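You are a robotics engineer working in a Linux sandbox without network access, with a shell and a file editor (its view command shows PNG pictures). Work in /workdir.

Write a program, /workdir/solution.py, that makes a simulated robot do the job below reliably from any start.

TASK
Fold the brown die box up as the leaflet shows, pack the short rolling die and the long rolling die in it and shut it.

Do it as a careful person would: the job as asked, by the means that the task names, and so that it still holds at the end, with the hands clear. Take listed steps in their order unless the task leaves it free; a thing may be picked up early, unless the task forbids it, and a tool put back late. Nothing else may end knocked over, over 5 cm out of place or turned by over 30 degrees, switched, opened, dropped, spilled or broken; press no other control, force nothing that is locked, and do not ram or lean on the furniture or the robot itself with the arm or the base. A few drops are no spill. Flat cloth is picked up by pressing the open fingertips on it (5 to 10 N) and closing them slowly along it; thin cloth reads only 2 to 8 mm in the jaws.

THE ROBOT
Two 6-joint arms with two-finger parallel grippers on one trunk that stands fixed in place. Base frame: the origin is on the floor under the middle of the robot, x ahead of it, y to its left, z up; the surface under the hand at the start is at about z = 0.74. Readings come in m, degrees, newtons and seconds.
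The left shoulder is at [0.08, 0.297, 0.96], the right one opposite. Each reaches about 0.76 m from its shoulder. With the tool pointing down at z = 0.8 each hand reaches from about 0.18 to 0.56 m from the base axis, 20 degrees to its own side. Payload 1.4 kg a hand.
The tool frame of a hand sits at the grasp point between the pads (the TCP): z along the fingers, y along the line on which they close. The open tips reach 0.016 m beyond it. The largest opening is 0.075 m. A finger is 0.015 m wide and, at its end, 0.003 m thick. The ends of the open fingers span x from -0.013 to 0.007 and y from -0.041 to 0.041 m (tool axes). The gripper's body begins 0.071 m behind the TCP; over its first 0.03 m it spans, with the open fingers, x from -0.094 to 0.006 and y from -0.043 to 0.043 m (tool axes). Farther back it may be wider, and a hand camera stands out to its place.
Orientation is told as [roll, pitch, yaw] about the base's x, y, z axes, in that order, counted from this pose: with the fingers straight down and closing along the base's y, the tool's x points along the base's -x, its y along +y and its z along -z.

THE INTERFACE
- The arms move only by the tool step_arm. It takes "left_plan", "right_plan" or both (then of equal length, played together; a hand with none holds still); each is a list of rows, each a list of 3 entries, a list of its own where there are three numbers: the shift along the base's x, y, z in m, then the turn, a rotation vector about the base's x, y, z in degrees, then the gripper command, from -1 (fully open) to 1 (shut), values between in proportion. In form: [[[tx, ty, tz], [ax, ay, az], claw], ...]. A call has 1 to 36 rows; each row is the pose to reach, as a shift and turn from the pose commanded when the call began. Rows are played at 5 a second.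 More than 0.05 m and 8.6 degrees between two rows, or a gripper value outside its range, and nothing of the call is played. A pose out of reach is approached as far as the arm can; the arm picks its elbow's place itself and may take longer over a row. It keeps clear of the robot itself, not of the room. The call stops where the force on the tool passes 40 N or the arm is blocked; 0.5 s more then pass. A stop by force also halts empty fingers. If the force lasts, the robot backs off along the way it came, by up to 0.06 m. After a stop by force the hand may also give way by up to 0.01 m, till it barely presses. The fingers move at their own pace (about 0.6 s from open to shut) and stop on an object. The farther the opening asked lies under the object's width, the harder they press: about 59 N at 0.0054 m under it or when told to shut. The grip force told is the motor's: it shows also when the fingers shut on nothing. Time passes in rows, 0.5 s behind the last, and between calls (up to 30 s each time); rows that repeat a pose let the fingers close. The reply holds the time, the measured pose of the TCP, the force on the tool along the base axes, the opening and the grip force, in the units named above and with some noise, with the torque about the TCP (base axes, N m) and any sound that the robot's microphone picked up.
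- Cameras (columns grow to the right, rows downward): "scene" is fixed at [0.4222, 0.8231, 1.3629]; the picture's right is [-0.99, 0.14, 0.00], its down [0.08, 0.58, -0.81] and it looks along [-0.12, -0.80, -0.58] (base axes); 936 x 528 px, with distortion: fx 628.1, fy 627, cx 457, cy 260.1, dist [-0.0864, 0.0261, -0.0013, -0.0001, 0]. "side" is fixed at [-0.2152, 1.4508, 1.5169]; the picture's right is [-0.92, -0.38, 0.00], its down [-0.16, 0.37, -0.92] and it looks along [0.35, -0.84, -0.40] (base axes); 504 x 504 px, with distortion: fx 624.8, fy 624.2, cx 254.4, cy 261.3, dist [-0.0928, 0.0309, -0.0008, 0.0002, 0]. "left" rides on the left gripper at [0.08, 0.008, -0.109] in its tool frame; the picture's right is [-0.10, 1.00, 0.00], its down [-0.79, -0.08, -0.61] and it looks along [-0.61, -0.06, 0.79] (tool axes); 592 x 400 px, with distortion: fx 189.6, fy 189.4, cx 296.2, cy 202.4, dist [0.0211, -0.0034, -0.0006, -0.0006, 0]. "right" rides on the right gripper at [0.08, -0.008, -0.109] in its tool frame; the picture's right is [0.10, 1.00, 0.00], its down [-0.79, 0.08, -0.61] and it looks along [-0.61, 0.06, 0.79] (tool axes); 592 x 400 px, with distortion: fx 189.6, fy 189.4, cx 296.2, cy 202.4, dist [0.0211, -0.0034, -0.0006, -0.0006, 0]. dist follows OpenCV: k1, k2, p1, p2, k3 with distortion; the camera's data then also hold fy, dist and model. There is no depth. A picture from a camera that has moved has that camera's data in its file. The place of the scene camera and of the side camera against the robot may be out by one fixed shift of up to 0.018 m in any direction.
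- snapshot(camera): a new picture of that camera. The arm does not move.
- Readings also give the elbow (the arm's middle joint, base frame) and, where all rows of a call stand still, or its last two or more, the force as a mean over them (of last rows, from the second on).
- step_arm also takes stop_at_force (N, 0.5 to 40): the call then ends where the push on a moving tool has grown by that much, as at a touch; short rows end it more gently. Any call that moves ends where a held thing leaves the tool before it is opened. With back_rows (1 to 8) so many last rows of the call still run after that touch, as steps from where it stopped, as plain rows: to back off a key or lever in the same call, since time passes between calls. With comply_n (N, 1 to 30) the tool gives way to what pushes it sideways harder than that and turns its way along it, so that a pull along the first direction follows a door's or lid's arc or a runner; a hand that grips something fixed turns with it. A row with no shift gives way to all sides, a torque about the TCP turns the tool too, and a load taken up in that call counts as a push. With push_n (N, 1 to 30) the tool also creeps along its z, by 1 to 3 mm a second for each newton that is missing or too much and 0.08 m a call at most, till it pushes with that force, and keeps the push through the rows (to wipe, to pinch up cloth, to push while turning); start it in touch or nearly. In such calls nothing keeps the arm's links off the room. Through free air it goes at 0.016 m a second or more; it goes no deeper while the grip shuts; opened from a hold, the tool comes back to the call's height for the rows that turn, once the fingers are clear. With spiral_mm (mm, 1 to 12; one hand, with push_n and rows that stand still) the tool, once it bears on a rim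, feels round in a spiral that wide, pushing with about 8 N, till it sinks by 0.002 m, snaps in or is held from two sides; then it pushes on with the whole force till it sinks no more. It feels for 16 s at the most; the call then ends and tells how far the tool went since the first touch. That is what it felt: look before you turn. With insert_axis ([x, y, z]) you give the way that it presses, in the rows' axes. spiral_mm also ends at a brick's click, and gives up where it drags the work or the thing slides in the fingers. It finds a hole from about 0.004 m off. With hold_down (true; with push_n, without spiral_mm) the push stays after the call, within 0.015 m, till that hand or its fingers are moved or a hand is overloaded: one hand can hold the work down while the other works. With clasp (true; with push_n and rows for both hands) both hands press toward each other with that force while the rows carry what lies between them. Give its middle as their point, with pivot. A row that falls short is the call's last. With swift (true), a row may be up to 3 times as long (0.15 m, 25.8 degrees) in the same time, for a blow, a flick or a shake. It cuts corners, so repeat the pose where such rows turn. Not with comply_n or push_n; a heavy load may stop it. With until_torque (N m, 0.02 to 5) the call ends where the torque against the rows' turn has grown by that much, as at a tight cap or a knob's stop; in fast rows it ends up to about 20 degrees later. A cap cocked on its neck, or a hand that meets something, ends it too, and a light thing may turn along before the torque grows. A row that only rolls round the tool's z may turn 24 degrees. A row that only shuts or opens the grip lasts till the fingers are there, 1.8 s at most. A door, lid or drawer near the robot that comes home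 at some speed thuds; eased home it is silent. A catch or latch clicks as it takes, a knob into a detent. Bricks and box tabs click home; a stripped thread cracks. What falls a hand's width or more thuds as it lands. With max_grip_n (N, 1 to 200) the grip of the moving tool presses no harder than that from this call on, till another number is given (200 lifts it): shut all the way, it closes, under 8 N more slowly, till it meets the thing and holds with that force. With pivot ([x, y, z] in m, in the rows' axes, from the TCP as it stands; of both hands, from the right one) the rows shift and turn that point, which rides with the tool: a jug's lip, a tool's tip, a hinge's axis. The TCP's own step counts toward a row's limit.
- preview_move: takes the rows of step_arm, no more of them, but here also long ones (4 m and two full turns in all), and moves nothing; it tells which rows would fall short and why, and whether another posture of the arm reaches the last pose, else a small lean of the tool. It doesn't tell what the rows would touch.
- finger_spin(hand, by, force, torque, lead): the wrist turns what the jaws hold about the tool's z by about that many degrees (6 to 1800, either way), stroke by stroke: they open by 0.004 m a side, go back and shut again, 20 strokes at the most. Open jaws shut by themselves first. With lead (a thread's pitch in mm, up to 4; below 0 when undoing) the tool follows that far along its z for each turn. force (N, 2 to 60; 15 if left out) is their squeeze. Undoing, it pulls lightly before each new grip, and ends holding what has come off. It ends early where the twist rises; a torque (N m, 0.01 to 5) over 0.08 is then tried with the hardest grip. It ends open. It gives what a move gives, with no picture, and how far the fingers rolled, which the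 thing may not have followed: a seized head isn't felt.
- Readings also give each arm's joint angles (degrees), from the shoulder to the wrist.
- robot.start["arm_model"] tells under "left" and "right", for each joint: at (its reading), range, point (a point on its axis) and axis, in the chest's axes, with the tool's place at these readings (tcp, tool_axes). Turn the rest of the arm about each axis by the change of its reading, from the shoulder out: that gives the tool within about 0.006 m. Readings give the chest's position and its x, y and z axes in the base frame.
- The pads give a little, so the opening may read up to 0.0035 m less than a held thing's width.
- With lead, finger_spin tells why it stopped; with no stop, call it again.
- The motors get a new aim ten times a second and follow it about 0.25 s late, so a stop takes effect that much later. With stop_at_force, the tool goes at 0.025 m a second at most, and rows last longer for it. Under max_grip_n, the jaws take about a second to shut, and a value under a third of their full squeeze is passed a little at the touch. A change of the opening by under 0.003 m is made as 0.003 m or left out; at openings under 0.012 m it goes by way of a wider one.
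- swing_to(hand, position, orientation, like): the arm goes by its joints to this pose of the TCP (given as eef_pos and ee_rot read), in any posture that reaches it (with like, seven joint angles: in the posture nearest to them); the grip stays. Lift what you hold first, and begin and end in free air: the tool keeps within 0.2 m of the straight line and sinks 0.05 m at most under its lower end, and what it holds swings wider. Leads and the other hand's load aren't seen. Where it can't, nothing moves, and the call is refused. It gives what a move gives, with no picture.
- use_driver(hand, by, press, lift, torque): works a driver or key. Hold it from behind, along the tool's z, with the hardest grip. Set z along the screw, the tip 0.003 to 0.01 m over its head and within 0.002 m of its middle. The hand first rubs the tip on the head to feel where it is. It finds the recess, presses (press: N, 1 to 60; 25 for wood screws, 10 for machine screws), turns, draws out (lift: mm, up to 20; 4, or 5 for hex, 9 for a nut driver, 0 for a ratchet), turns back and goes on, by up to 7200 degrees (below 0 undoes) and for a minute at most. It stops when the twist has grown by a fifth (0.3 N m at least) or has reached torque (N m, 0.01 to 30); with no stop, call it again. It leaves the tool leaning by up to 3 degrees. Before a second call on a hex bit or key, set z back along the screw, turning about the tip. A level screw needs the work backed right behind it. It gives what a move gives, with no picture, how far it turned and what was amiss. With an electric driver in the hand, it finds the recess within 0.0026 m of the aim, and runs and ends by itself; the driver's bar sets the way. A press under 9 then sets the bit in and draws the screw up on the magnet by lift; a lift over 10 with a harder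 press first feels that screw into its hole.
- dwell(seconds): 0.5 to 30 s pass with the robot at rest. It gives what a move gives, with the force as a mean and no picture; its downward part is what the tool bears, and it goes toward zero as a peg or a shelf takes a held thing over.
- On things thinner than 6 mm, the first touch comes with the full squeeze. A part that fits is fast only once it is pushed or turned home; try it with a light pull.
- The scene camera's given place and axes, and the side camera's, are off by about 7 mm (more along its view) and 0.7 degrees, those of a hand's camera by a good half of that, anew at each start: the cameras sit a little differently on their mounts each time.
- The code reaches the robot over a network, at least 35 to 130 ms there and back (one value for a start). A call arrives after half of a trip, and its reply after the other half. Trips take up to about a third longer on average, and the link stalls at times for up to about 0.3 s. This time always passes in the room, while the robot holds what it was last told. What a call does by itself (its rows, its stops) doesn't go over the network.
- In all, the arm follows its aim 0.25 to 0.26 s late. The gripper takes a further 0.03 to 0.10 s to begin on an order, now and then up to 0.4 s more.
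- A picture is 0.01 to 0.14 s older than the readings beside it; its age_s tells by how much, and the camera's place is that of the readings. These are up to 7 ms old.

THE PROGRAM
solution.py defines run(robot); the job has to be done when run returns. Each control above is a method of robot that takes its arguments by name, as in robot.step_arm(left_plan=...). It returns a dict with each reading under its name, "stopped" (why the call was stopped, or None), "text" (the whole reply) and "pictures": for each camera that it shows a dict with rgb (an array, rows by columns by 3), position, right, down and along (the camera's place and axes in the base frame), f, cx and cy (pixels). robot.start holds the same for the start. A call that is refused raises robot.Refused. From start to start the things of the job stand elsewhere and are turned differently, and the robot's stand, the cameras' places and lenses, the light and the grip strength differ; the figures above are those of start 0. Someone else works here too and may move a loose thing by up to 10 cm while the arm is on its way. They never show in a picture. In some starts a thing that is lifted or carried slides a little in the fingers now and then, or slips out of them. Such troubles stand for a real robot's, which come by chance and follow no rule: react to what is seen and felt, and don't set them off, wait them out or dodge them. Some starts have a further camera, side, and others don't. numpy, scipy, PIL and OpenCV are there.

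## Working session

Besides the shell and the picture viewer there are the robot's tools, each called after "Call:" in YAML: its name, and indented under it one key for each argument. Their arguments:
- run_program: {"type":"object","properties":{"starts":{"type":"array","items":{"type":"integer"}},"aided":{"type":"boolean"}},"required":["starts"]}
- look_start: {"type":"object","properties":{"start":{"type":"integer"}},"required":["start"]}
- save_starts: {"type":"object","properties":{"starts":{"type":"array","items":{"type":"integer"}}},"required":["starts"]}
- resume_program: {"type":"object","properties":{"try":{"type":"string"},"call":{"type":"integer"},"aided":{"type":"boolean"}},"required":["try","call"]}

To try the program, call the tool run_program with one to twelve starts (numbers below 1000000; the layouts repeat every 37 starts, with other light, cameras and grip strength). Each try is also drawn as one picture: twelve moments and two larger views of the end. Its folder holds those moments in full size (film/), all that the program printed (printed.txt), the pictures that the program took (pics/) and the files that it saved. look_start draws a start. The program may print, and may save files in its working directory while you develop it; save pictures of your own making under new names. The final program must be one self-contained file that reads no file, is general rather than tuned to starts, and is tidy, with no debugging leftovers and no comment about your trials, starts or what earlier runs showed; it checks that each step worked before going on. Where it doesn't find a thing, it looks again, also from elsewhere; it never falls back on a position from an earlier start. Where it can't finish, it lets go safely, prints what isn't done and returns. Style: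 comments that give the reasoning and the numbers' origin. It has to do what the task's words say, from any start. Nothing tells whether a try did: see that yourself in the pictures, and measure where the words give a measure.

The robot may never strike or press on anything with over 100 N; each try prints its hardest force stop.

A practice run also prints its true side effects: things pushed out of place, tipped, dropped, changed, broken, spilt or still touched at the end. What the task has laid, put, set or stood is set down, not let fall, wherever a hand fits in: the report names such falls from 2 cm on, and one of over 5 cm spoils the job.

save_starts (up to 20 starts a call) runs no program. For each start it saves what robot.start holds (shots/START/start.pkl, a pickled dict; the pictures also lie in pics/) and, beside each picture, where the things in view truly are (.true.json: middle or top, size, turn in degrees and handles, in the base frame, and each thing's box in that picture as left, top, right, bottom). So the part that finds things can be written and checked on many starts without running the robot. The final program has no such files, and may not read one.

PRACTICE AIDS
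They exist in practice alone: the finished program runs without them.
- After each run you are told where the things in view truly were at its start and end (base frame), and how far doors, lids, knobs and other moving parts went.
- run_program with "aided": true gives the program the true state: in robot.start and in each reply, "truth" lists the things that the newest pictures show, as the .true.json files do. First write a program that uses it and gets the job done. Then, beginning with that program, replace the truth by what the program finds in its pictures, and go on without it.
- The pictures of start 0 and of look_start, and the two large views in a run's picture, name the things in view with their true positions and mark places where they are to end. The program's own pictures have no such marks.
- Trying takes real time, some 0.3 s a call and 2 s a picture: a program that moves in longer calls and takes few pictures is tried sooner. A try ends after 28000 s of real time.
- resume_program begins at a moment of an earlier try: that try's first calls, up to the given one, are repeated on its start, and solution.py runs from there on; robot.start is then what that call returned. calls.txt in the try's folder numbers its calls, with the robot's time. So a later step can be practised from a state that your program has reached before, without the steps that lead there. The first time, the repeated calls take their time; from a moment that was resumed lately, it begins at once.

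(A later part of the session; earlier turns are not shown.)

```bash
cd /workdir && cat src/20_shapes.py src/30_sight.py src/40_eyes.py
```

```text
# -------------------------------------------------------------------- shapes

# The blank, measured flat: u runs from the middle of the base toward the lid,
# v to the left of that. The card is 3 mm thick and folds about its mid-plane.
CARD = 3.0
HALF_U, HALF_V = 56.5, 76.5     # the base, from its middle to its creases
WALL = 53.2                     # height of the walls, and half the length of a side
Panel = namedtuple("Panel", "parent crease way outlines")


def both_halves(*points):
    return list(points) + [(u, -v) for u, v in points]


def panels():
    """Each panel: what it hangs on, a point of its crease, the way it points when flat, convex outlines."""
    tabs = [[(u, s * v) for u in (-160, -168.5) for v in (26.5, 57.5)] for s in (1, -1)]
    wing = (114.5, 72), (118.6, 86.8), (130, 98.3), (145, 108.7), (163, 117.8), (186, 117.8), (204, 72)
    ear = (53.2, 79.5), (111.7, 79.5), (111.7, 118.4), (92, 127.7), (53.2, 127.8)
    table = {
        "base": Panel(None, None, None, [both_halves((-HALF_U, HALF_V), (HALF_U, HALF_V))]),
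        "front": Panel("base", (-HALF_U, 0), (-1, 0), [both_halves((-HALF_U, 78), (-109.7, 78))]),
        "top": Panel("front", (-109.7, 0), (-1, 0), [both_halves((-109.7, 74.5), (-116.5, 74.5))]),
        "inner": Panel("top", (-116.5, 0), (-1, 0), [both_halves((-116.5, 74.5), (-165.6, 70.8))] + tabs),
        "back": Panel("base", (HALF_U, 0), (1, 0), [both_halves((HALF_U, 76), (109.7, 76))]),
        "lid": Panel("back", (109.7, 0), (1, 0), [both_halves((109.7, 72), (212.5, 72))]),
        "flap": Panel("lid", (212.5, 0), (1, 0), [both_halves((212.5, 68.5), (256, 56.8))])}
    for name, s in SIDE.items():
        table[name + " side"] = Panel("base", (0, s * HALF_V), (0, s),
                                      [[(u, s * v) for u in (-WALL, WALL) for v in (HALF_V, HALF_V + WALL)]])
        table[name + " wing"] = Panel("lid", (0, s * 72), (0, s), [[(u, s * v) for u, v in wing]])
        for end, e in ("front", -1), ("back", 1):
            table["%s %s ear" % (name, end)] = Panel(name + " side", (e * WALL, 0), (e, 0),
                                                     [[(e * u, s * v) for u, v in ear]])
    return table


PANELS = panels()
SIDES = "left side", "right side"


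class Thing:
    """Something that stands on the table; `state` holds x, y, yaw and whatever else shapes it."""

    def __init__(self, **state):
        self.state = state

    @property
    def frame(self):
        return Frame(self.state["x"], self.state["y"], self.state["yaw"])

    def but(self, changes):
        other = copy.copy(self)
        other.state = {**self.state, **changes}
        return other

    def at(self, frame):
        return self.but({"x": frame.p[0], "y": frame.p[1], "yaw": frame.yaw})


class Box(Thing):
    """The blank in any state of folding: its state also holds each crease's angle (0: flat)."""

    def __init__(self, x, y, yaw):
        super().__init__(x=x, y=y, yaw=yaw, **{name: 0.0 for name in PANELS if name != "base"})

    def poses(self):
        """For each panel the turn and shift that take its flat (u, v, 0) into the room."""
        frame = self.frame
        poses = {"base": (frame.R, frame.world((0, 0, CARD / 2)))}
        for name, panel in list(PANELS.items())[1:]:
            R, t = poses[panel.parent]
            du, dv = panel.way
            folded = R @ (rot("x", dv * self.state[name]) if dv else rot("y", -du * self.state[name]))
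            poses[name] = folded, t + (R - folded) @ vec(*panel.crease, 0)
        return poses

    SLABS = [(name, np.array([(u, v, w) for u, v in outline for w in (-CARD / 2, CARD / 2)]))
             for name, panel in PANELS.items() for outline in panel.outlines]

    def solids(self):
        poses = self.poses()
        return [corners @ poses[name][0].T + poses[name][1] for name, corners in self.SLABS]

    def grip(self, name, point, way, camera, gap=0.0):
        """An aim with a finger on either face of a panel. The point (u, v, w) and the way that the fingers point
        are those of the flat blank; `camera` is 1 for the hand's camera to the left of that way, else -1."""
        R, t = self.poses()[name]
        z, x = rot("z", way)[:, 0], camera * rot("z", way)[:, 1]
        return Pose(t, R).aim(point, np.array([x, np.cross(z, x), z]).T, gap)


class Die(Thing):
    WIDTH, HEIGHT = 28.0, 16.0

    def __init__(self, x, y, yaw, length):
        super().__init__(x=x, y=y, yaw=yaw, length=length)

    def solids(self):
        return [self.frame.world([(u * self.state["length"] / 2, v * self.WIDTH / 2, w)
                                  for u in (-1, 1) for v in (-1, 1) for w in (0, self.HEIGHT)])]
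# --------------------------------------------------------------------- sight

class Picture:
    """One picture, sorted by colour into table, card and the rest."""

    def __init__(self, data):
        self.p = 1000 * np.array(data["position"])
        self.C = np.array([data["right"], data["down"], data["along"]]).T
        self.K = np.array([[data["f"], 0, data["cx"]], [0, data.get("fy", data["f"]), data["cy"]], [0, 0, 1]])
        self.dist = np.array(data.get("dist", np.zeros(5)), float)
        self.arm = self.q = self.plan = None
        rgb = data["rgb"].astype(np.float32)
        self.light = cv2.GaussianBlur(rgb[..., 1], (0, 0), 0.5)
        # Zero on card and on its dark cut edges alike, and linear, so that blur does not shift an edge.
        self.green = cv2.GaussianBlur(rgb[..., 1] - 0.87 * rgb[..., 0], (0, 0), 0.7)
        r, g, b = np.moveaxis(cv2.GaussianBlur(rgb, (0, 0), 0.9) + 1, 2, 0)
        hue, warmth = (g - r) / (g + r), (g - b) / (g + b)
        # The table's hue is about 0.2, that of grey things 0 and that of card -0.07; card lacks blue.
        self.table = ((hue > 0.1) & (warmth > -0.02) & (g > 30)).astype(np.float32)
        self.card = ((hue < -0.02) & (hue > -0.2) & (warmth > 0.06) & (warmth < 0.3) & (g > 40)).astype(np.float32)

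    def place(self, pose):
        (self.p, self.C), self.plan = pose, None

    def project(self, points, pose=None):
        p, C = pose or (self.p, self.C)
        d = (points - p) @ C
        x, y = np.moveaxis(np.clip(d[..., :2] / np.maximum(d[..., 2:], 1e-3), -2.2, 2.2), -1, 0)
        k1, k2, p1, p2, _ = self.dist
        r2 = x * x + y * y
        k = 1 + r2 * (k1 + r2 * k2)
        return np.stack([x * k + 2 * p1 * x * y + p2 * (r2 + 2 * x * x),
                         y * k + 2 * p2 * x * y + p1 * (r2 + 2 * y * y)], -1) * self.K.diagonal()[:2] + self.K[:2, 2]

    @staticmethod
    def sample(layer, pixels):
        return map_coordinates(layer, [pixels[..., 1], pixels[..., 0]], order=1, cval=0.0)

    def shadow(self, points):
        """Where the sight lines through these points meet the table."""
        drop = np.maximum(self.p[2] - points[..., 2:], 10)
        return self.p[:2] + (points[..., :2] - self.p[:2]) * (self.p[2] - TABLE) / drop

    def outline(self, thing, spacing=4.0):
        """Points where the thing should stand out against the table, as weights of its corners, and
        for each a direction along its edge that has the table on the right."""
        solids = thing.solids()
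        corners = np.vstack(solids)
        flat = self.shadow(corners)
        starts = np.cumsum([0] + [len(s) for s in solids])
        rings = [a + cv2.convexHull(flat[a:b].astype(np.float32), returnPoints=False).ravel()
                 for a, b in zip(starts, starts[1:])]
        first, second = np.concatenate(rings), np.concatenate([np.roll(ring, -1) for ring in rings])
        along = flat[second] - flat[first]
        out = along[:, ::-1] * [1, -1] / (np.linalg.norm(along, axis=1)[:, None] + 1e-9)
        counts = (np.linalg.norm(corners[second] - corners[first], axis=1) / spacing - 0.7).astype(int)
        edge = np.repeat(np.arange(len(first)), counts)
        t = np.concatenate([(np.arange(n) + 0.9) / (n + 0.8) for n in counts])
        weights = np.eye(len(corners))[first[edge]] * (1 - t)[:, None] + np.eye(len(corners))[second[edge]] * t[:, None]
        points, keep = weights @ corners, True
        for beyond in 0.3, 3, 6:
            probe = self.shadow(points) + beyond * out[edge]
            depth = probe @ out.T - (flat[first] * out).sum(1)
            keep &= np.maximum.reduceat(depth, np.cumsum([0] + [len(r) for r in rings[:-1]]), axis=1).min(1) > 0
        keep &= (points[:, 2] < self.p[2] - 30) & ((points - self.p) @ self.C[:, 2] > 40)
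        return weights[keep], (corners[second] - corners[first])[edge][keep]

    def edges(self, thing, reach):
        """Look up to `reach` pixels across the outline for the step into green.
        Gives corner weights, edge normals and the edge's pixels."""
        weights, along = self.outline(thing)
        points = weights @ np.vstack(thing.solids())
        pixels = self.project(points)
        tangent = self.project(points + 0.01 * along) - pixels
        normal = tangent[:, ::-1] * [-1, 1] / (np.linalg.norm(tangent, axis=1)[:, None] + 1e-9)
        offsets = np.arange(-reach - 1, reach + 1.1, 0.5)
        profile = self.sample(self.green, pixels[:, None] + offsets[:, None] * normal[:, None])
        slope = profile[:, 2:] - profile[:, :-2]
        i, k = np.arange(len(points)), slope[:, 1:-1].argmax(1) + 1
        a, b, c = slope[i, k - 1], slope[i, k], slope[i, k + 1]
        found = pixels + normal * (offsets[k + 1] + 0.25 * np.clip((a - c) / (a - 2 * b + c - 1e-9), -1, 1))[:, None]
        inside = ((pixels > 6) & (pixels < np.array(self.green.shape[::-1]) - 6)).all(1)
        good = (inside & (b >= np.maximum(a, c)) & (b > 0.15 * self.sample(self.green, found + 3 * normal))
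                & (self.sample(self.table, found + 2.5 * normal) > 0.7) & (self.sample(self.table, found + 4 * normal) > 0.7))
        good &= np.max([self.sample(self.card, found - d * normal) for d in (2, 3.5, 5, 7)], axis=0) > 0.7
        return weights[good], normal[good], found[good]

    def spread_out(self, layer, height=0.0, unseen=0.0):
        """A layer of the picture as it falls on the grid at this height over the table."""
        grid = GRID + vec(0, 0, height)
        pixels = self.project(grid).astype(np.float32)
        pixels[(grid - self.p) @ self.C[:, 2] < 20] = -9
        return cv2.remap(layer, pixels, None, cv2.INTER_LINEAR, borderValue=unseen)

    def from_above(self):
        """On the grid: 1 where card is seen, -1 where the table is, else 0."""
        if self.plan is None:
            self.plan = self.spread_out(self.card - self.table)
        return self.plan

    def stencil(self, thing):
        """The grid cells that the thing hides from this camera."""
        return cells(self.shadow(solid) for solid in thing.solids())

    def score(self, thing):
        return float(self.from_above()[self.stencil(thing) > 0].sum())

    def dies(self):
        """Oblongs of a die's size that are neither table nor card. A die's flanks mirror what it lies on,
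        so it is its top that shows."""
        steel = self.spread_out(1 - self.card - self.table, Die.HEIGHT, 1) > 0.5
        steel = cv2.morphologyEx(steel.astype(np.uint8), cv2.MORPH_OPEN, disc(5))
        count, blobs, sizes, _ = cv2.connectedComponentsWithStats(steel)
        found = []
        for i in range(1, count):
            area = sizes[i, cv2.CC_STAT_AREA] * CELL ** 2
            if 1100 < area < 4200:
                points = GRID[blobs == i][:, :2]
                variances, axes = np.linalg.eigh(np.cov(points.T))
                width, length = np.sqrt(12 * variances)
                if 22 < width < 45 and 52 < length < 105 and area > 0.93 * width * length:
                    found.append(Die(*points.mean(0), heading(axes[:, 1]), length))
        return found

    def tip_error(self):
        """Where the camera truly sits against the open fingertips, less where it is told to; None if unclear."""
        p, C = self.arm.mount
        tips, seen = vec((5, -39, 16), (5, 39, 16)), []    # the corners that the camera sees as their points
        across, down = np.arange(-14, 14, 0.25), np.arange(-14, 20, 0.25)
        for x, y in self.project(tips, (p, C)):
            patch = self.sample(self.light, np.stack(np.meshgrid(x + across, y + down), -1))
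            finger, ground = np.percentile(patch[-24:], 15), np.percentile(patch[:48], 30)
            _, blobs = cv2.connectedComponents((patch < (finger + ground) / 2).astype(np.uint8))
            if ground < 1.5 * finger or not blobs[-1].any():
                return None
            mask = blobs == np.bincount(blobs[-1][blobs[-1] > 0]).argmax()
            top = np.argmax(mask.sum(1) >= 4)
            if not 0 < top < len(down) - 8:
                return None
            seen.append((x + across[mask[top + 8]].mean(), y + down[top]))
        best = least_squares(lambda e: (self.project(tips, (p + e, C)) - seen).ravel(), np.zeros(3))
        return best.x if abs(best.fun).max() < 1.5 else None


CELL = 2.5
GRID = np.stack(np.broadcast_arrays(np.arange(-50, 1000, CELL), np.arange(-650, 750, CELL)[:, None], TABLE), -1)


def cells(outlines):
    """The grid cells inside any of these convex outlines."""
    mask = np.zeros(GRID.shape[:2], np.uint8)
    for outline in outlines:
        corners = np.clip((outline[:, :2] - GRID[0, 0, :2]) / CELL, -999, 999)
        cv2.fillConvexPoly(mask, cv2.convexHull((16 * corners).astype(np.int32)), 1, shift=4)
    return mask


def disc(radius):
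    return cv2.getStructuringElement(cv2.MORPH_ELLIPSE, (2 * int(radius / CELL) + 1,) * 2)


def distance_from(mask):
    """A function that tells how far a point is from the nearest cell of the mask."""
    distances = CELL * cv2.distanceTransform((mask == 0).astype(np.uint8), cv2.DIST_L2, 5)
    return lambda p: float(Picture.sample(distances, (p[None, :2] - GRID[0, 0, :2]) / CELL)[0])


def search(pictures, box, yaws, reach):
    """The place within `reach` mm, and the turn, at which the box covers the most card and the least table."""
    best, n = (-np.inf, box), int(reach / CELL)
    maps = [np.pad(picture.from_above(), n) for picture in pictures]
    for yaw in yaws:
        trial, scores = box.but({"yaw": yaw}), np.zeros((2 * n + 1,) * 2, np.float32)
        for picture, plan in zip(pictures, maps):
            mask = picture.stencil(trial).astype(np.float32)
            x, y, w, h = cv2.boundingRect(mask.astype(np.uint8))
            if w:
                scores += cv2.matchTemplate(plan[y:y + h + 2 * n, x:x + w + 2 * n], mask[y:y + h, x:x + w], cv2.TM_CCORR)
        _, score, _, (i, j) = cv2.minMaxLoc(scores)
        if score > best[0]:
            best = score, trial.but({"x": box.state["x"] + CELL * (i - n), "y": box.state["y"] + CELL * (j - n)})
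    return best[1]


Fit = namedtuple("Fit", "thing points strays weight")
NOISE = 0.8     # pixels for each edge point: four times their scatter, since neighbours err together


def fit(pictures, thing, spread, slack, reaches=(10, 6, 4, 2, 2)):
    """Lay the thing's outline on the pictures' edges.

    spread: the entries of its state that may change, and by about how much. slack: how far each camera
    may be off (mm, degrees); the pictures' poses are corrected. The result holds the thing, the numbers
    of edge points that fit and that do not, and the information matrix."""
    names, n = list(spread), len(spread)
    prior = np.r_[list(spread.values()), np.tile(np.repeat(slack, 3), len(pictures))]
    starts = [(picture.p, picture.C) for picture in pictures]

    def unpack(x):
        return (thing.but({name: thing.state[name] + e for name, e in zip(names, x)}),
                [displaced(start, e) for start, e in zip(starts, x[n:].reshape(-1, 6))])

    def misses(x):
        trial, poses = unpack(x)
        corners = np.vstack(trial.solids())
        return np.concatenate([((picture.project(weights @ corners, pose) - found) * normal).sum(1)
                               for picture, pose, (weights, normal, found) in zip(pictures, poses, edges)])

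    x = np.zeros(len(prior))
    for reach in reaches:
        edges = [picture.edges(unpack(x)[0], reach) for picture in pictures]
        miss = misses(x)
        J = np.stack([(misses(x + 1e-3 * e) - miss) * 1e3 for e in np.eye(len(x))], 1)
        step, weight = 0, np.ones(len(miss))
        for _ in range(6):
            H = J.T * weight @ J / NOISE ** 2 + np.diag(prior ** -2.0)
            step = -np.linalg.solve(H, J.T * weight @ miss / NOISE ** 2 + x / prior ** 2)
            weight = 1 / (1 + (4 * (miss + J @ step) / reach) ** 2)
        x = x + step
        for picture, pose in zip(pictures, unpack(x)[1]):
            picture.place(pose)
    close = abs(misses(x)) < 0.9
    return Fit(unpack(x)[0], close.sum(), (~close).sum(), H)


FOCUS = 150.0   # a camera's error is told for the point this far ahead of it: about where the fingertips are


def displaced(pose, error):
    p, C = pose
    turned = turn(error[3:]) @ C
    return p + error[:3] + FOCUS * (C - turned)[:, 2], turned


def displacement(pose, other):
    return np.r_[other[0] - pose[0] + FOCUS * (other[1] - pose[1])[:, 2], rotvec(other[1] @ pose[1].T)]
# ---------------------------------------------------------------------- eyes

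Sighting = namedtuple("Sighting", "arm q pose weight place")


class Eyes:
    """Takes pictures, and uses the flat blank as a target to learn how the arms and cameras truly sit."""

    def __init__(self, robot):
        self.robot = robot
        self.scene = np.zeros(6)    # the scene camera's error
        self.told = Picture(robot.link.start["pictures"]["scene"])
        self.told = self.told.p, self.told.C
        self.sightings = []         # camera poses in the blank's frame
        self.places = []            # where the blank lay for them: x, y, yaw

    def take(self, arm=None):
        """A picture from this arm's camera, else from the scene camera."""
        name = arm.name if arm else "scene"
        picture = Picture(self.robot.link.snapshot(camera=name)["pictures"][name])
        if arm:
            R = picture.C @ arm.mount[1].T
            picture.arm, picture.q = arm, arm.settled(joints(arm.side, picture.p - R @ arm.mount[0], R))
            arm.nudge = np.zeros(3)
            arm.renew()
        picture.place(self.pose(arm, picture.q))
        return picture

    def pose(self, arm, q):
        return arm.camera(q) if arm else displaced(self.told, self.scene)

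    def sight(self, picture, blank):
        """Note the camera's pose against the flat blank; False if the blank is not clearly seen."""
        arm = picture.arm
        error = picture.tip_error() if arm and arm.gap > OPEN - 1 else None
        if error is not None:
            arm.tip_errors.append(error)
        seen = search([picture], blank, blank.state["yaw"] + np.arange(-8, 9, 4), 70)
        result = fit([picture], seen, {}, (15, 4), (16, 10, 6, 4, 3, 2, 2))
        if result.points < 90 or result.strays > 0.18 * result.points:
            return False
        frame = seen.frame
        back = np.kron(np.eye(2), frame.R)
        self.sightings.append(Sighting(arm, picture.q, (frame.local(picture.p), frame.R.T @ picture.C),
                                       back.T @ result.weight @ back, len(self.places) - 1))
        return True

    def calibrate(self):
        """Find the joint zeros, shifts and skews that explain all sightings; gives the blank's last place."""
        arms = self.robot.arms
        whiten = []
        for s in self.sightings:
            # Besides the picture's own doubt, a hand is about 1.2 mm and 0.2 degrees off from pose to pose.
            scatter = np.repeat((1.2, 0.2) if s.arm else (0.2, 0.02), 3)
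            whiten.append(np.linalg.inv(np.linalg.cholesky(np.linalg.inv(s.weight) + np.diag(scatter ** 2))))

        def misses(x):
            self.scene, self.places = x[24:30], list(x[30:].reshape(-1, 3))
            out = [self.scene / np.repeat((12, 0.7), 3)]
            for arm, e in zip(arms, x[:24].reshape(2, 12)):
                arm.zero, arm.shift, arm.skew, arm.nudge = e[:6], e[6:9], e[9:], np.zeros(3)
                # The errors in the sizes that the robot's description gives: degrees in the wrist, yet only
                # some millimetres at the hand.
                home = joints(arm.side, vec(350, 250 * arm.side, 900), rpy())
                out += [arm.zero / vec(1, 1, 1, 2.5, 2.5, 2.5), arm.skew / 0.4,
                        (chain(arm.side, home + arm.zero)[2] + arm.shift - chain(arm.side, home)[2]) / 5]
            for s, W in zip(self.sightings, whiten):
                frame, (p, C) = Frame(*self.places[s.place]), self.pose(s.arm, s.q)
                out.append(W @ displacement(s.pose, (frame.local(p), frame.R.T @ C)))
            return np.concatenate(out)

        x = np.concatenate([np.r_[arm.zero, arm.shift, arm.skew] for arm in arms] + [self.scene] + self.places)
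        best = least_squares(misses, x + 1e-3, loss="soft_l1", f_scale=2, x_scale="jac", ftol=1e-4)
        misses(best.x)
        for arm in arms:
            arm.renew()
        return Box(*self.places[-1])
```

```bash
cd /workdir && cat src/50_bench.py src/60_prepare.py
```

```text
# ------------------------------------------------------- looking and holding

# Where both hands reach all round the box: its lid points to the left, its front wall to the right hand.
BENCH = Frame(390, 0, 90)
ASTRAY = 25     # so far the box may be from where it was thought to be without a new approach


def spoke(side, angle):
    """The way that a panel points if it lay flat toward this side and is raised by the angle."""
    return vec(0, side * cos(angle), sin(angle))


class Handling(Robot):
    """Keeps track of the box, and holds and carries it."""

    def __init__(self, link):
        super().__init__(link)
        self.box = None
        self.holder = None      # the arm that keeps the box in place
        self.load = None        # the arm that carries a die, and the aim at which it took it

    @property
    def bench(self):
        """The box's frame, turned by quarter turns so that x points ahead and y to the left."""
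        frame = self.box.frame
        return frame.sub(0, 0, -90 * round(frame.yaw / 90))

    def angle(self, crease):
        return self.box.state[crease]

    def note(self, changes):
        self.box = self.box.but(changes)

    def look(self, *arms, bent=()):
        """Bring the box's place and the creases in `bent` up to date; gives how far the place was off.
        If it is not clear from where the hands are, the free ones go where they see all of it."""
        off = self.locate(arms, bent, loose=self.holder is None)
        if off is None:
            places = [(arm, arm.aim) for arm in self.arms if arm is not self.holder]
            self.travel(*[(arm, arm.lookout._replace(gap=aim.gap)) for arm, aim in places], height=self.overhead())
            off = self.locate([arm for arm, _ in places], bent, loose=True)
            expect(off is not None, "the box is not seen clearly")
            if off < ASTRAY:
                self.travel(*places, height=self.overhead())
        return off

    def locate(self, arms, bent, loose):
        """One look; gives None if it is unclear. Creases that hang on each other are given together, as a tuple."""
        pictures = [self.eyes.take(arm) for arm in (*arms, None)]
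        groups, before = [(group,) if isinstance(group, str) else group for group in bent], self.box.frame
        free = {"x": 6, "y": 6, "yaw": 2, **{name: 10 for group in groups for name in group}}

        def score(box):
            return sum(picture.score(box) for picture in pictures)

        def refine(box, reaches=(12, 8, 5, 3, 2, 2)):
            own = [copy.copy(picture) for picture in pictures]
            return fit(own, box, {**{name: 1.5 for name in box.state}, **free}, (1.5, 0.25), reaches), own

        # Fitting edges only finds what is within some 10 mm. Anything further off has to show in the areas,
        # by more cells than blur and shade account for. The guess that then explains the most edges wins.
        guesses = [self.box]
        for reach, turns in [(130, np.arange(-45, 46, 5)), (25, np.arange(-4, 5, 2))] * loose:
            trial = search(pictures, guesses[-1], guesses[-1].state["yaw"] + turns, reach)
            guesses += [trial] * (score(trial) > 1.06 * score(guesses[-1]))
        for group in groups:
            trial = max((guesses[-1].but(dict(zip(group, angles)))
                         for angles in itertools.product(range(0, 111, 10), repeat=len(group))), key=score)
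            guesses += [trial] * (score(trial) > score(guesses[-1]) + 60)
        fits = [refine(self.box, (5, 3, 2, 2)), *map(refine, guesses)]
        result, corrected = max((pair for pair in fits if pair[0].points >= fits[0][0].points),
                                key=lambda pair: pair[0].points - 2 * pair[0].strays)
        if result.points < 80 or result.strays > 0.4 * result.points:
            return None
        self.note({name: result.thing.state[name] for name in free})
        for picture, true in zip(pictures[:-1], corrected):
            picture.arm.nudge = displacement((picture.p, picture.C), (true.p, true.C))[:3]
            picture.arm.renew()
        return apart(self.box.frame, before) + 2 * abs(wrap(self.box.state["yaw"] - before.yaw))

    def approach(self, goals, height=90, bent=()):
        """Bring hands near the box and look; if it is no longer where it was, follow it.
        goals: a function that gives (arm, aim) pairs for the box as it then stands."""
        for _ in range(3):
            moves = goals()
            self.travel(*moves, height=height)
            if self.look(*[arm for arm, _ in moves], bent=bent) < ASTRAY:
                return
        raise Trouble("the box does not stay in its place")

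    def overhead(self):
        """A height at which the fingertips pass over the box, or over the dies if it is flat."""
        return max(90, np.vstack(self.box.solids())[:, 2].max() - TABLE + 40)

    def withdraw(self, *arms):
        away = [(arm, arm.rest) for arm in arms if apart(arm.aim, arm.rest) > 20]
        if away:
            self.travel(*away, height=self.overhead() if self.box else 200)

    def pressing(self, x, y, R, force=20):
        """Shut fingertips on the card. 20 N give it 7 N of friction on the table; much more would bend a leaning
        wrist so far that the robot takes the arm for blocked."""
        return self.bench.aim((x, y, CARD), R, force=(0, 0, -force))

    def press(self, arm, aim):
        self.move((arm, up(aim, max(10, arm.aim.p[2] - aim.p[2])), up(aim, 10), up(aim, 0), aim), step=12)
        self.holder = arm

    def release(self):
        """The hand that holds the box lets go and rises clear of the walls."""
        arm, self.holder = self.holder, None
        if arm is not None and arm.gap < 1:
            self.move((arm, up(arm.aim, 0), up(arm.aim, 8), drawn(arm.aim, 100)), step=15)
        elif arm is not None:
            loose = up(arm.aim, 0)._replace(gap=30)
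            self.move((arm, up(arm.aim, 0), loose, loose, up(drawn(loose, 50), 10)), step=10)

    def clamp(self, arm, *aims, thick=CARD, step=12):
        """Go through the aims and shut the fingers on card at the last. The pads give about 1 mm."""
        shut = aims[-1]._replace(gap=0)
        self.move((arm, *aims, shut, shut), step=step)
        self.check_grip(arm, thick)

    @staticmethod
    def check_grip(arm, thick=CARD):
        expect(thick - 2.2 < arm.gap < thick + 2, "the %s hand holds %.1f mm, not %.0f" % (arm.name, arm.gap, thick))

    def clamp_side(self, arm):
        """Take the side that ends up far from the robot, leaning the tool the way that the arm reaches."""
        def at(depth):
            return self.box.grip("right side", (10 * arm.side, -HALF_V - WALL + depth, 0),
                                 90 + 25 * arm.side, -arm.side, 40)

        self.approach(lambda: [(arm, arm.raised(up(at(26), 72), 0))])
        self.clamp(arm, up(at(26), 45), at(26))
        self.holder = arm

    def clamp_front(self):
        """The right hand takes the locked front wall, which is stiff enough to steer the whole box by."""
        def at(depth):
            return self.box.grip("front", (-HALF_U - WALL + depth, 5, 3.4), -18, 1, 35)

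        if self.holder is not self.right:
            self.approach(lambda: [(self.right, at(-35))], height=self.overhead())
            self.clamp(self.right, at(-20), at(32), thick=9.8, step=10)
            self.move((self.right, self.right.aim._replace(force=vec(0, 0, -6))))
            self.release()
            self.holder = self.right
            self.withdraw(self.left)

    def carry(self, goal):
        """The hand that has the box clamped takes it there, just off the table."""
        arm, start, gap = self.holder, self.box.frame, self.holder.gap
        if apart(start, goal) < 8 and abs(wrap(goal.yaw - start.yaw)) < 3:
            return
        self.move((arm, *[up(start.ride(arm.aim, frame), 2) for frame in start.toward(goal, 12)],
                   start.ride(arm.aim, goal)), step=12)
        self.box = self.box.at(goal)
        expect(abs(arm.gap - gap) < 1.2, "the box has slipped from the fingers")

    def lay(self, arm, aim):
        """Set down the die in this hand. A hard grip springs wide open, so it is eased first."""
        loose = aim._replace(gap=Die.WIDTH + 5)
        self.move((arm, up(aim, 6), aim), step=8)
        self.move((arm, aim), max_grip_n=6)
        self.move((arm, loose, loose, up(loose, 20), up(loose, 70)), step=8)
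        self.move((arm, arm.aim), max_grip_n=200)
        self.load = None

    def back_off(self):
        """Let go of everything and bring the hands to rest, from wherever a failed step has left them."""
        def free(arm):
            if self.load and self.load[0] is arm and abs(arm.gap - Die.WIDTH) < 5:
                self.travel((arm, up(self.load[1], 30)), height=self.overhead())
                self.lay(*self.load)
            elif arm is self.holder:
                self.release()
            else:
                loose = up(arm.aim, 0)._replace(gap=min(arm.gap + 20, OPEN) if arm.gap > 1 else 0)
                self.move((arm, loose, loose, drawn(loose, 50)), step=12)

        def rise(arm):
            self.move((arm, arm.raised(arm.aim, self.overhead() if self.box else 200)))

        def rest(arm):
            if arm.lost:
                self.regain(arm)
            self.withdraw(arm)
            self.move((arm, arm.aim), max_grip_n=200)

        for arm in sorted(self.arms, key=lambda arm: arm is self.holder):
            for part in free, rise, rest:
                try:
                    part(arm)
                except Trouble as trouble:
                    print("While backing off:", trouble)
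        self.holder = self.load = None
# ------------------------------------------------------------ making ready

# Views of the flat blank for each hand: from its middle ahead and to the hand's own side, height, roll, pitch, yaw.
# They turn every joint well each way; the second lot lies near the poses in which the hands will fold.
FIRST_VIEWS = (-20, 40, 150, -15, -10, 20), (0, 0, 120, 0, -30, -75), (20, 20, 130, 15, 0, -25)
SECOND_VIEWS = (0, 90, 110, -30, 0, 0), (-40, 20, 110, 10, -15, -100), (-80, -30, 130, 0, -35, -45), (20, 40, 100, 25, 0, 0)
# Where the box stands for each fold: in the hand's reach, clear of the other arm, the trunk and the leaflet.
STANDS = {"right front ear": Frame(380, 20, 72), "left front ear": BENCH,
          "right back ear": Frame(403, 0, 104), "left back ear": Frame(403, 0, 104), "back": Frame(390, 0, 95),
          "left wing": Frame(455, 0, 102), "right wing": Frame(410, 10, 138), "flap": Frame(390, 0, 100)}


class Preparing(Handling):
    """Finds the things, calibrates, clears the bench and lays the blank straight."""

    def __init__(self, link):
        super().__init__(link)
        self.dies = []          # the short one first
        self.free = None        # the cells in which the table is known to be bare
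        self.place = None       # where the blank is to lie while its sides are folded

    def find_blank(self):
        """Gives the pictures that it took."""
        self.withdraw(*self.arms)
        pictures = [self.eyes.take(arm) for arm in (*self.arms, None)]
        self.box = search(pictures, Box(420, 50, 0), np.arange(0, 360, 6), 300)
        expect(max(picture.score(self.box) / (picture.stencil(self.box).sum() + 1) for picture in pictures) > 0.45,
               "the blank is not seen")
        return pictures

    def survey(self, views):
        """Calibrate on the blank where it lies; gives the pictures, with their cameras' corrected poses."""
        eyes, known = self.eyes, len(self.eyes.sightings)
        pictures = self.find_blank()
        blank, middle, first = self.box, self.box.frame.world((40, 0, 0)), pictures[-1]
        eyes.places.append(vec(*(blank.state[name] for name in ("x", "y", "yaw"))))
        for arm in self.arms:
            k = arm.side
            for ahead, aside, height, roll, pitch, yaw in views:
                # Not so far that the hand could meet what stands behind the blank, and nearer if out of reach.
                wanted, near = vec(min(middle[0] + ahead, 440), k * max(k * middle[1] + aside, -60), height), vec(330, 200 * k, height)
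                aims = [ROOM.aim(wanted + t * (near - wanted), rpy(k * roll, pitch, k * yaw), OPEN) for t in np.linspace(0, 1, 11)]
                aim = next((aim for aim in aims if arm.suits(aim, 8)), None)
                if aim is not None:
                    self.travel((arm, aim))
                    pictures.append(eyes.take(arm))
            self.withdraw(arm)
        pictures.append(eyes.take())
        before, after = (search([picture], blank, blank.state["yaw"] + np.arange(-30, 31, 2), 130).frame
                         for picture in (first, pictures[-1]))
        expect(apart(before, after) < 7 and abs(before.yaw - after.yaw) < 3, "the blank has been moved")
        seen = [picture.arm for picture in pictures[3:] if eyes.sight(picture, blank)]
        if min(map(seen.count, self.arms)) < 2:
            del eyes.sightings[known:]
            raise Trouble("the hands' cameras do not see the blank clearly")
        self.box = eyes.calibrate()
        for picture in pictures:
            picture.place(eyes.pose(picture.arm, picture.q))
        return pictures

    def take_stock(self):
        """Find the blank, the dies and the bare table, and choose where to work."""
        pictures = self.survey(FIRST_VIEWS)
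        for more in self.sweep():
            pictures += more
            found = [die for picture in pictures for die in picture.dies() if self.within_bounds(die)]
            groups = sorted(([other for other in found if apart(other.frame, die.frame) < 25] for die in found), key=len)
            groups = groups[-1:] + [group for group in groups if apart(group[0].frame, groups[-1][0].frame) > 55][-1:]
            if len(groups) == 2 and len(groups[1]) > 1:
                break
        expect(len(groups) == 2, "two dies are not seen")
        self.dies = sorted((sorted(group, key=lambda die: die.state["length"])[len(group) // 2] for group in groups),
                           key=lambda die: die.state["length"])
        # The leaflet shows boxes too, so only green counts as bare, and what the blank and the dies cover.
        bare = np.max([picture.spread_out(picture.table) > 0.5 for picture in pictures], axis=0).astype(np.uint8)
        bare |= cv2.dilate(cells(solid for thing in (self.box, *self.dies) for solid in thing.solids()), disc(20))
        self.free = cv2.morphologyEx(bare, cv2.MORPH_CLOSE, disc(15))
        self.place = self.choose_place()

    @staticmethod
    def within_bounds(die):
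        return 150 < die.state["x"] < 750 and abs(die.state["y"]) < 640

    def sweep(self):
        """Yields more and more pictures of the table, from other places each time."""
        yield []
        for x, y, yaw in (360, 150, -30), (380, 400, 20), (280, 250, 80):
            for arm in self.arms:
                self.travel((arm, ROOM.aim((x, y * arm.side, 200), rpy(0, -10, yaw * arm.side), OPEN)), height=200)
                picture = self.eyes.take(arm)
                self.withdraw(arm)
                yield [picture]

    def choose_place(self):
        """The lid points ahead or at the robot, so that each side lies under one hand. The blank keeps off what
        stands on the table, and may hang over the near edge as long as its middle is borne."""
        def cost(place):
            blank = self.box.at(place)
            standing = cv2.dilate(cells(blank.solids()), disc(25)) & (GRID[..., 0] > 480)
            borne = cells([place.world([(u, v, 0) for u in (-HALF_U, HALF_U) for v in (-150, 150)])])
            return (((standing | borne) > self.free).sum() + apart(place, Frame(395, 40, 0))
                    + 10 * max(0, abs(wrap(place.yaw - self.box.state["yaw"])) - 90))

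        return min((Frame(x, y, yaw) for x in (380, 395, 410) for y in (40, 60, 80) for yaw in (0, 180)), key=cost)

    @staticmethod
    def over(frame, lean):
        """The aim to take or leave a die. The tool leans only about the line on which the fingers close."""
        return frame.aim((0, 0, 6), rpy(0, -lean), OPEN)

    @staticmethod
    def reaches(arm, aim):
        return arm.suits(aim) and arm.suits(up(aim, 70))

    def grasp(self, arm, frame):
        """The most upright aim that takes a die across its width, and its lean; None if there is none in reach."""
        out = heading(frame.p - arm.base)
        turns = sorted((frame, frame.sub(0, 0, 180)), key=lambda turned: abs(wrap(turned.yaw - out)))
        return next(((self.over(turned, lean), lean) for lean in (0, 10, -10, 20, -20, 30, -30, 40) for turned in turns
                     if self.reaches(arm, self.over(turned, lean))), None)

    def follow(self, die, arm):
        """Find the die again, by this hand's camera if it can; gives how far it is from where it was."""
        def looks():
            yield [self.eyes.take(arm)]
            self.withdraw(arm)
            yield [self.eyes.take(camera) for camera in (*self.arms, None)]
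            yield from self.sweep()

        for pictures in looks():
            found = [seen for picture in pictures for seen in picture.dies() if self.within_bounds(seen)
                     and all(other is die or apart(seen.frame, other.frame) > 25 for other in self.dies)]
            if found:
                seen, before = min(found, key=lambda seen: apart(seen.frame, die.frame)), die.frame
                die.state = die.at(seen.frame).state
                return apart(seen.frame, before) + abs(wrap(2 * (seen.state["yaw"] - before.yaw))) / 2
        raise Trouble("a die is not seen")

    def contains(self, die):
        return self.angle("front") > 80 and (abs(self.box.frame.local(die.frame.p)[:2]) < (HALF_U, HALF_V)).all()

    def pick(self, die):
        """Look at the die from close by, take it and lift it; gives the arm and the tool's lean."""
        def plan():
            """Where no grasp is in reach, the aim is a fingertip on the die's top, to draw it nearer."""
            arm = self.left if die.state["y"] > 0 else self.right
            touch = ROOM.aim((*die.frame.p[:2], Die.HEIGHT), rpy(0, -40, heading(die.frame.p - arm.base)), OPEN)
            return arm, *(self.grasp(arm, die.frame) or (touch, None))

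        def hover(height):
            goal = arm.raised(up(aim, height), 0)
            self.travel((arm, goal), height=self.overhead() if apart(arm.aim, goal) > 100 else height)

        for _ in range(6):
            arm, aim, lean = plan()
            self.withdraw(self.other(arm))
            hover(60)
            off = self.follow(die, arm)
            expect(not self.contains(die), "the die has got into the box")
            if off > 20 or plan()[0] is not arm:
                continue
            arm, aim, lean = plan()
            hover(40)
            if lean is not None:
                self.clamp(arm, aim, thick=Die.WIDTH + 0.5)
                self.load = arm, arm.aim
                self.move((arm, up(arm.aim, 30)), step=10)
                self.check_grip(arm, Die.WIDTH + 0.5)
                return arm, lean
            # A fingertip grips steel better than the table does.
            way, touch = rot("z", heading(arm.base - aim.p))[:, 0], aim._replace(gap=0)
            pull = touch._replace(p=touch.p + 80 * way, force=4 * way - vec(0, 0, 8))
            self.move((arm, up(touch, 30), touch, touch._replace(force=vec(0, 0, -8)), pull._replace(p=touch.p), pull,
                       up(pull, 0), up(pull, 50)), step=8)
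            die.state = die.at(Frame(*pull.p[:2], die.state["yaw"])).state
        raise Trouble("a die cannot be taken")

    def sweeping(self):
        """A function that tells how near the blank, or a hand that works on it, will yet come to a point."""
        frames = self.box.frame.toward(self.place, 8) + self.place.toward(BENCH, 10) + list(STANDS.values())
        # The hands come down to the table ahead of the front wall and behind the flap.
        hands = BENCH.world([(u, v, 0) for u in (-270, 360) for v in (-100, 90)])
        return distance_from(cells([hands] + [solid for frame in frames for solid in self.box.at(frame).solids()]))

    def clear_away(self, index):
        die = self.dies[index]
        if self.sweeping()(die.frame.p) < 55:
            self.put_aside(die, *self.pick(die))

    def put_aside(self, die, arm, lean):
        """Lay the die that this hand holds on bare table, out of the way and in easy reach."""
        clearance, room = self.sweeping(), distance_from((self.free == 0) | cells(self.box.solids()))
        other = next(other for other in self.dies if other is not die)

        def merit(spot):
            # A die's corners lie 42 mm from its middle, and the gripper's body juts out 94 mm ahead of it.
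            margin = min(clearance(spot.p) - 60, 2 * (room(spot.p) - 60), room(spot.p + vec(70, 0, 0)) - 50,
                         apart(spot, other.frame) - 110, 10)
            return margin - 0.03 * apart(spot, Frame(340, 420 * arm.side, 0))

        spots = sorted((Frame(x, y * arm.side, 0) for x in range(260, 561, 20) for y in range(100, 601, 20)), key=merit)
        spot = next(spot for spot in spots[::-1] if all(self.reaches(arm, self.over(spot, a)) for a in (0, lean)))
        aim = self.over(spot, lean)._replace(gap=0)
        self.travel((arm, up(aim, 25)), height=35)
        self.check_grip(arm, Die.WIDTH + 0.5)
        self.lay(arm, aim)
        die.state = die.at(spot).state

    def straighten(self):
        """Drag the blank to its place with a fingertip of each hand, and calibrate there."""
        for _ in range(4):
            self.withdraw(*self.arms)
            self.look(*self.arms)
            start, swing = self.box.frame, wrap(self.place.yaw - self.box.state["yaw"])
            if apart(start, self.place) < 25 and abs(swing) < 12:
                self.survey(SECOND_VIEWS)
                return
            # The arms' give takes up about 8 degrees of the turn.
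            goal, rows = self.place.sub(0, 0, np.clip(swing, -8, 8)), {}
            for arm in self.arms:
                # Half way through the turn the fingertips are abreast; near the trunk they keep to the far part
                # of the card. Card slides on the table at 0.45 of the push.
                spot = rot("z", -start.yaw - swing / 2) @ vec(np.clip(370 - start.p[0], 0, 55), 90 * arm.side, CARD)
                points = np.array([frame.world(spot) for frame in start.toward(goal, 12)])
                rows[arm] = [arm.raised(Aim(p, rpy(-10 * arm.side), 0, None), 0)._replace(
                    force=8 * (0.45 * way / np.linalg.norm(way) - vec(0, 0, 1)))
                    for p, way in zip(points, np.gradient(points, axis=0))]
            self.travel(*[(arm, arm.raised(up(aims[0], 40), 0)) for arm, aims in rows.items()])
            down = vec(0, 0, -8)
            self.move(*[(arm, up(aims[0], 0), aims[0]._replace(force=down), *aims, aims[-1]._replace(force=down),
                         up(aims[-1], 0), up(aims[-1], 40)) for arm, aims in rows.items()], step=8)
            self.box = self.box.at(self.place)
        raise Trouble("the blank does not follow the fingertips")
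```

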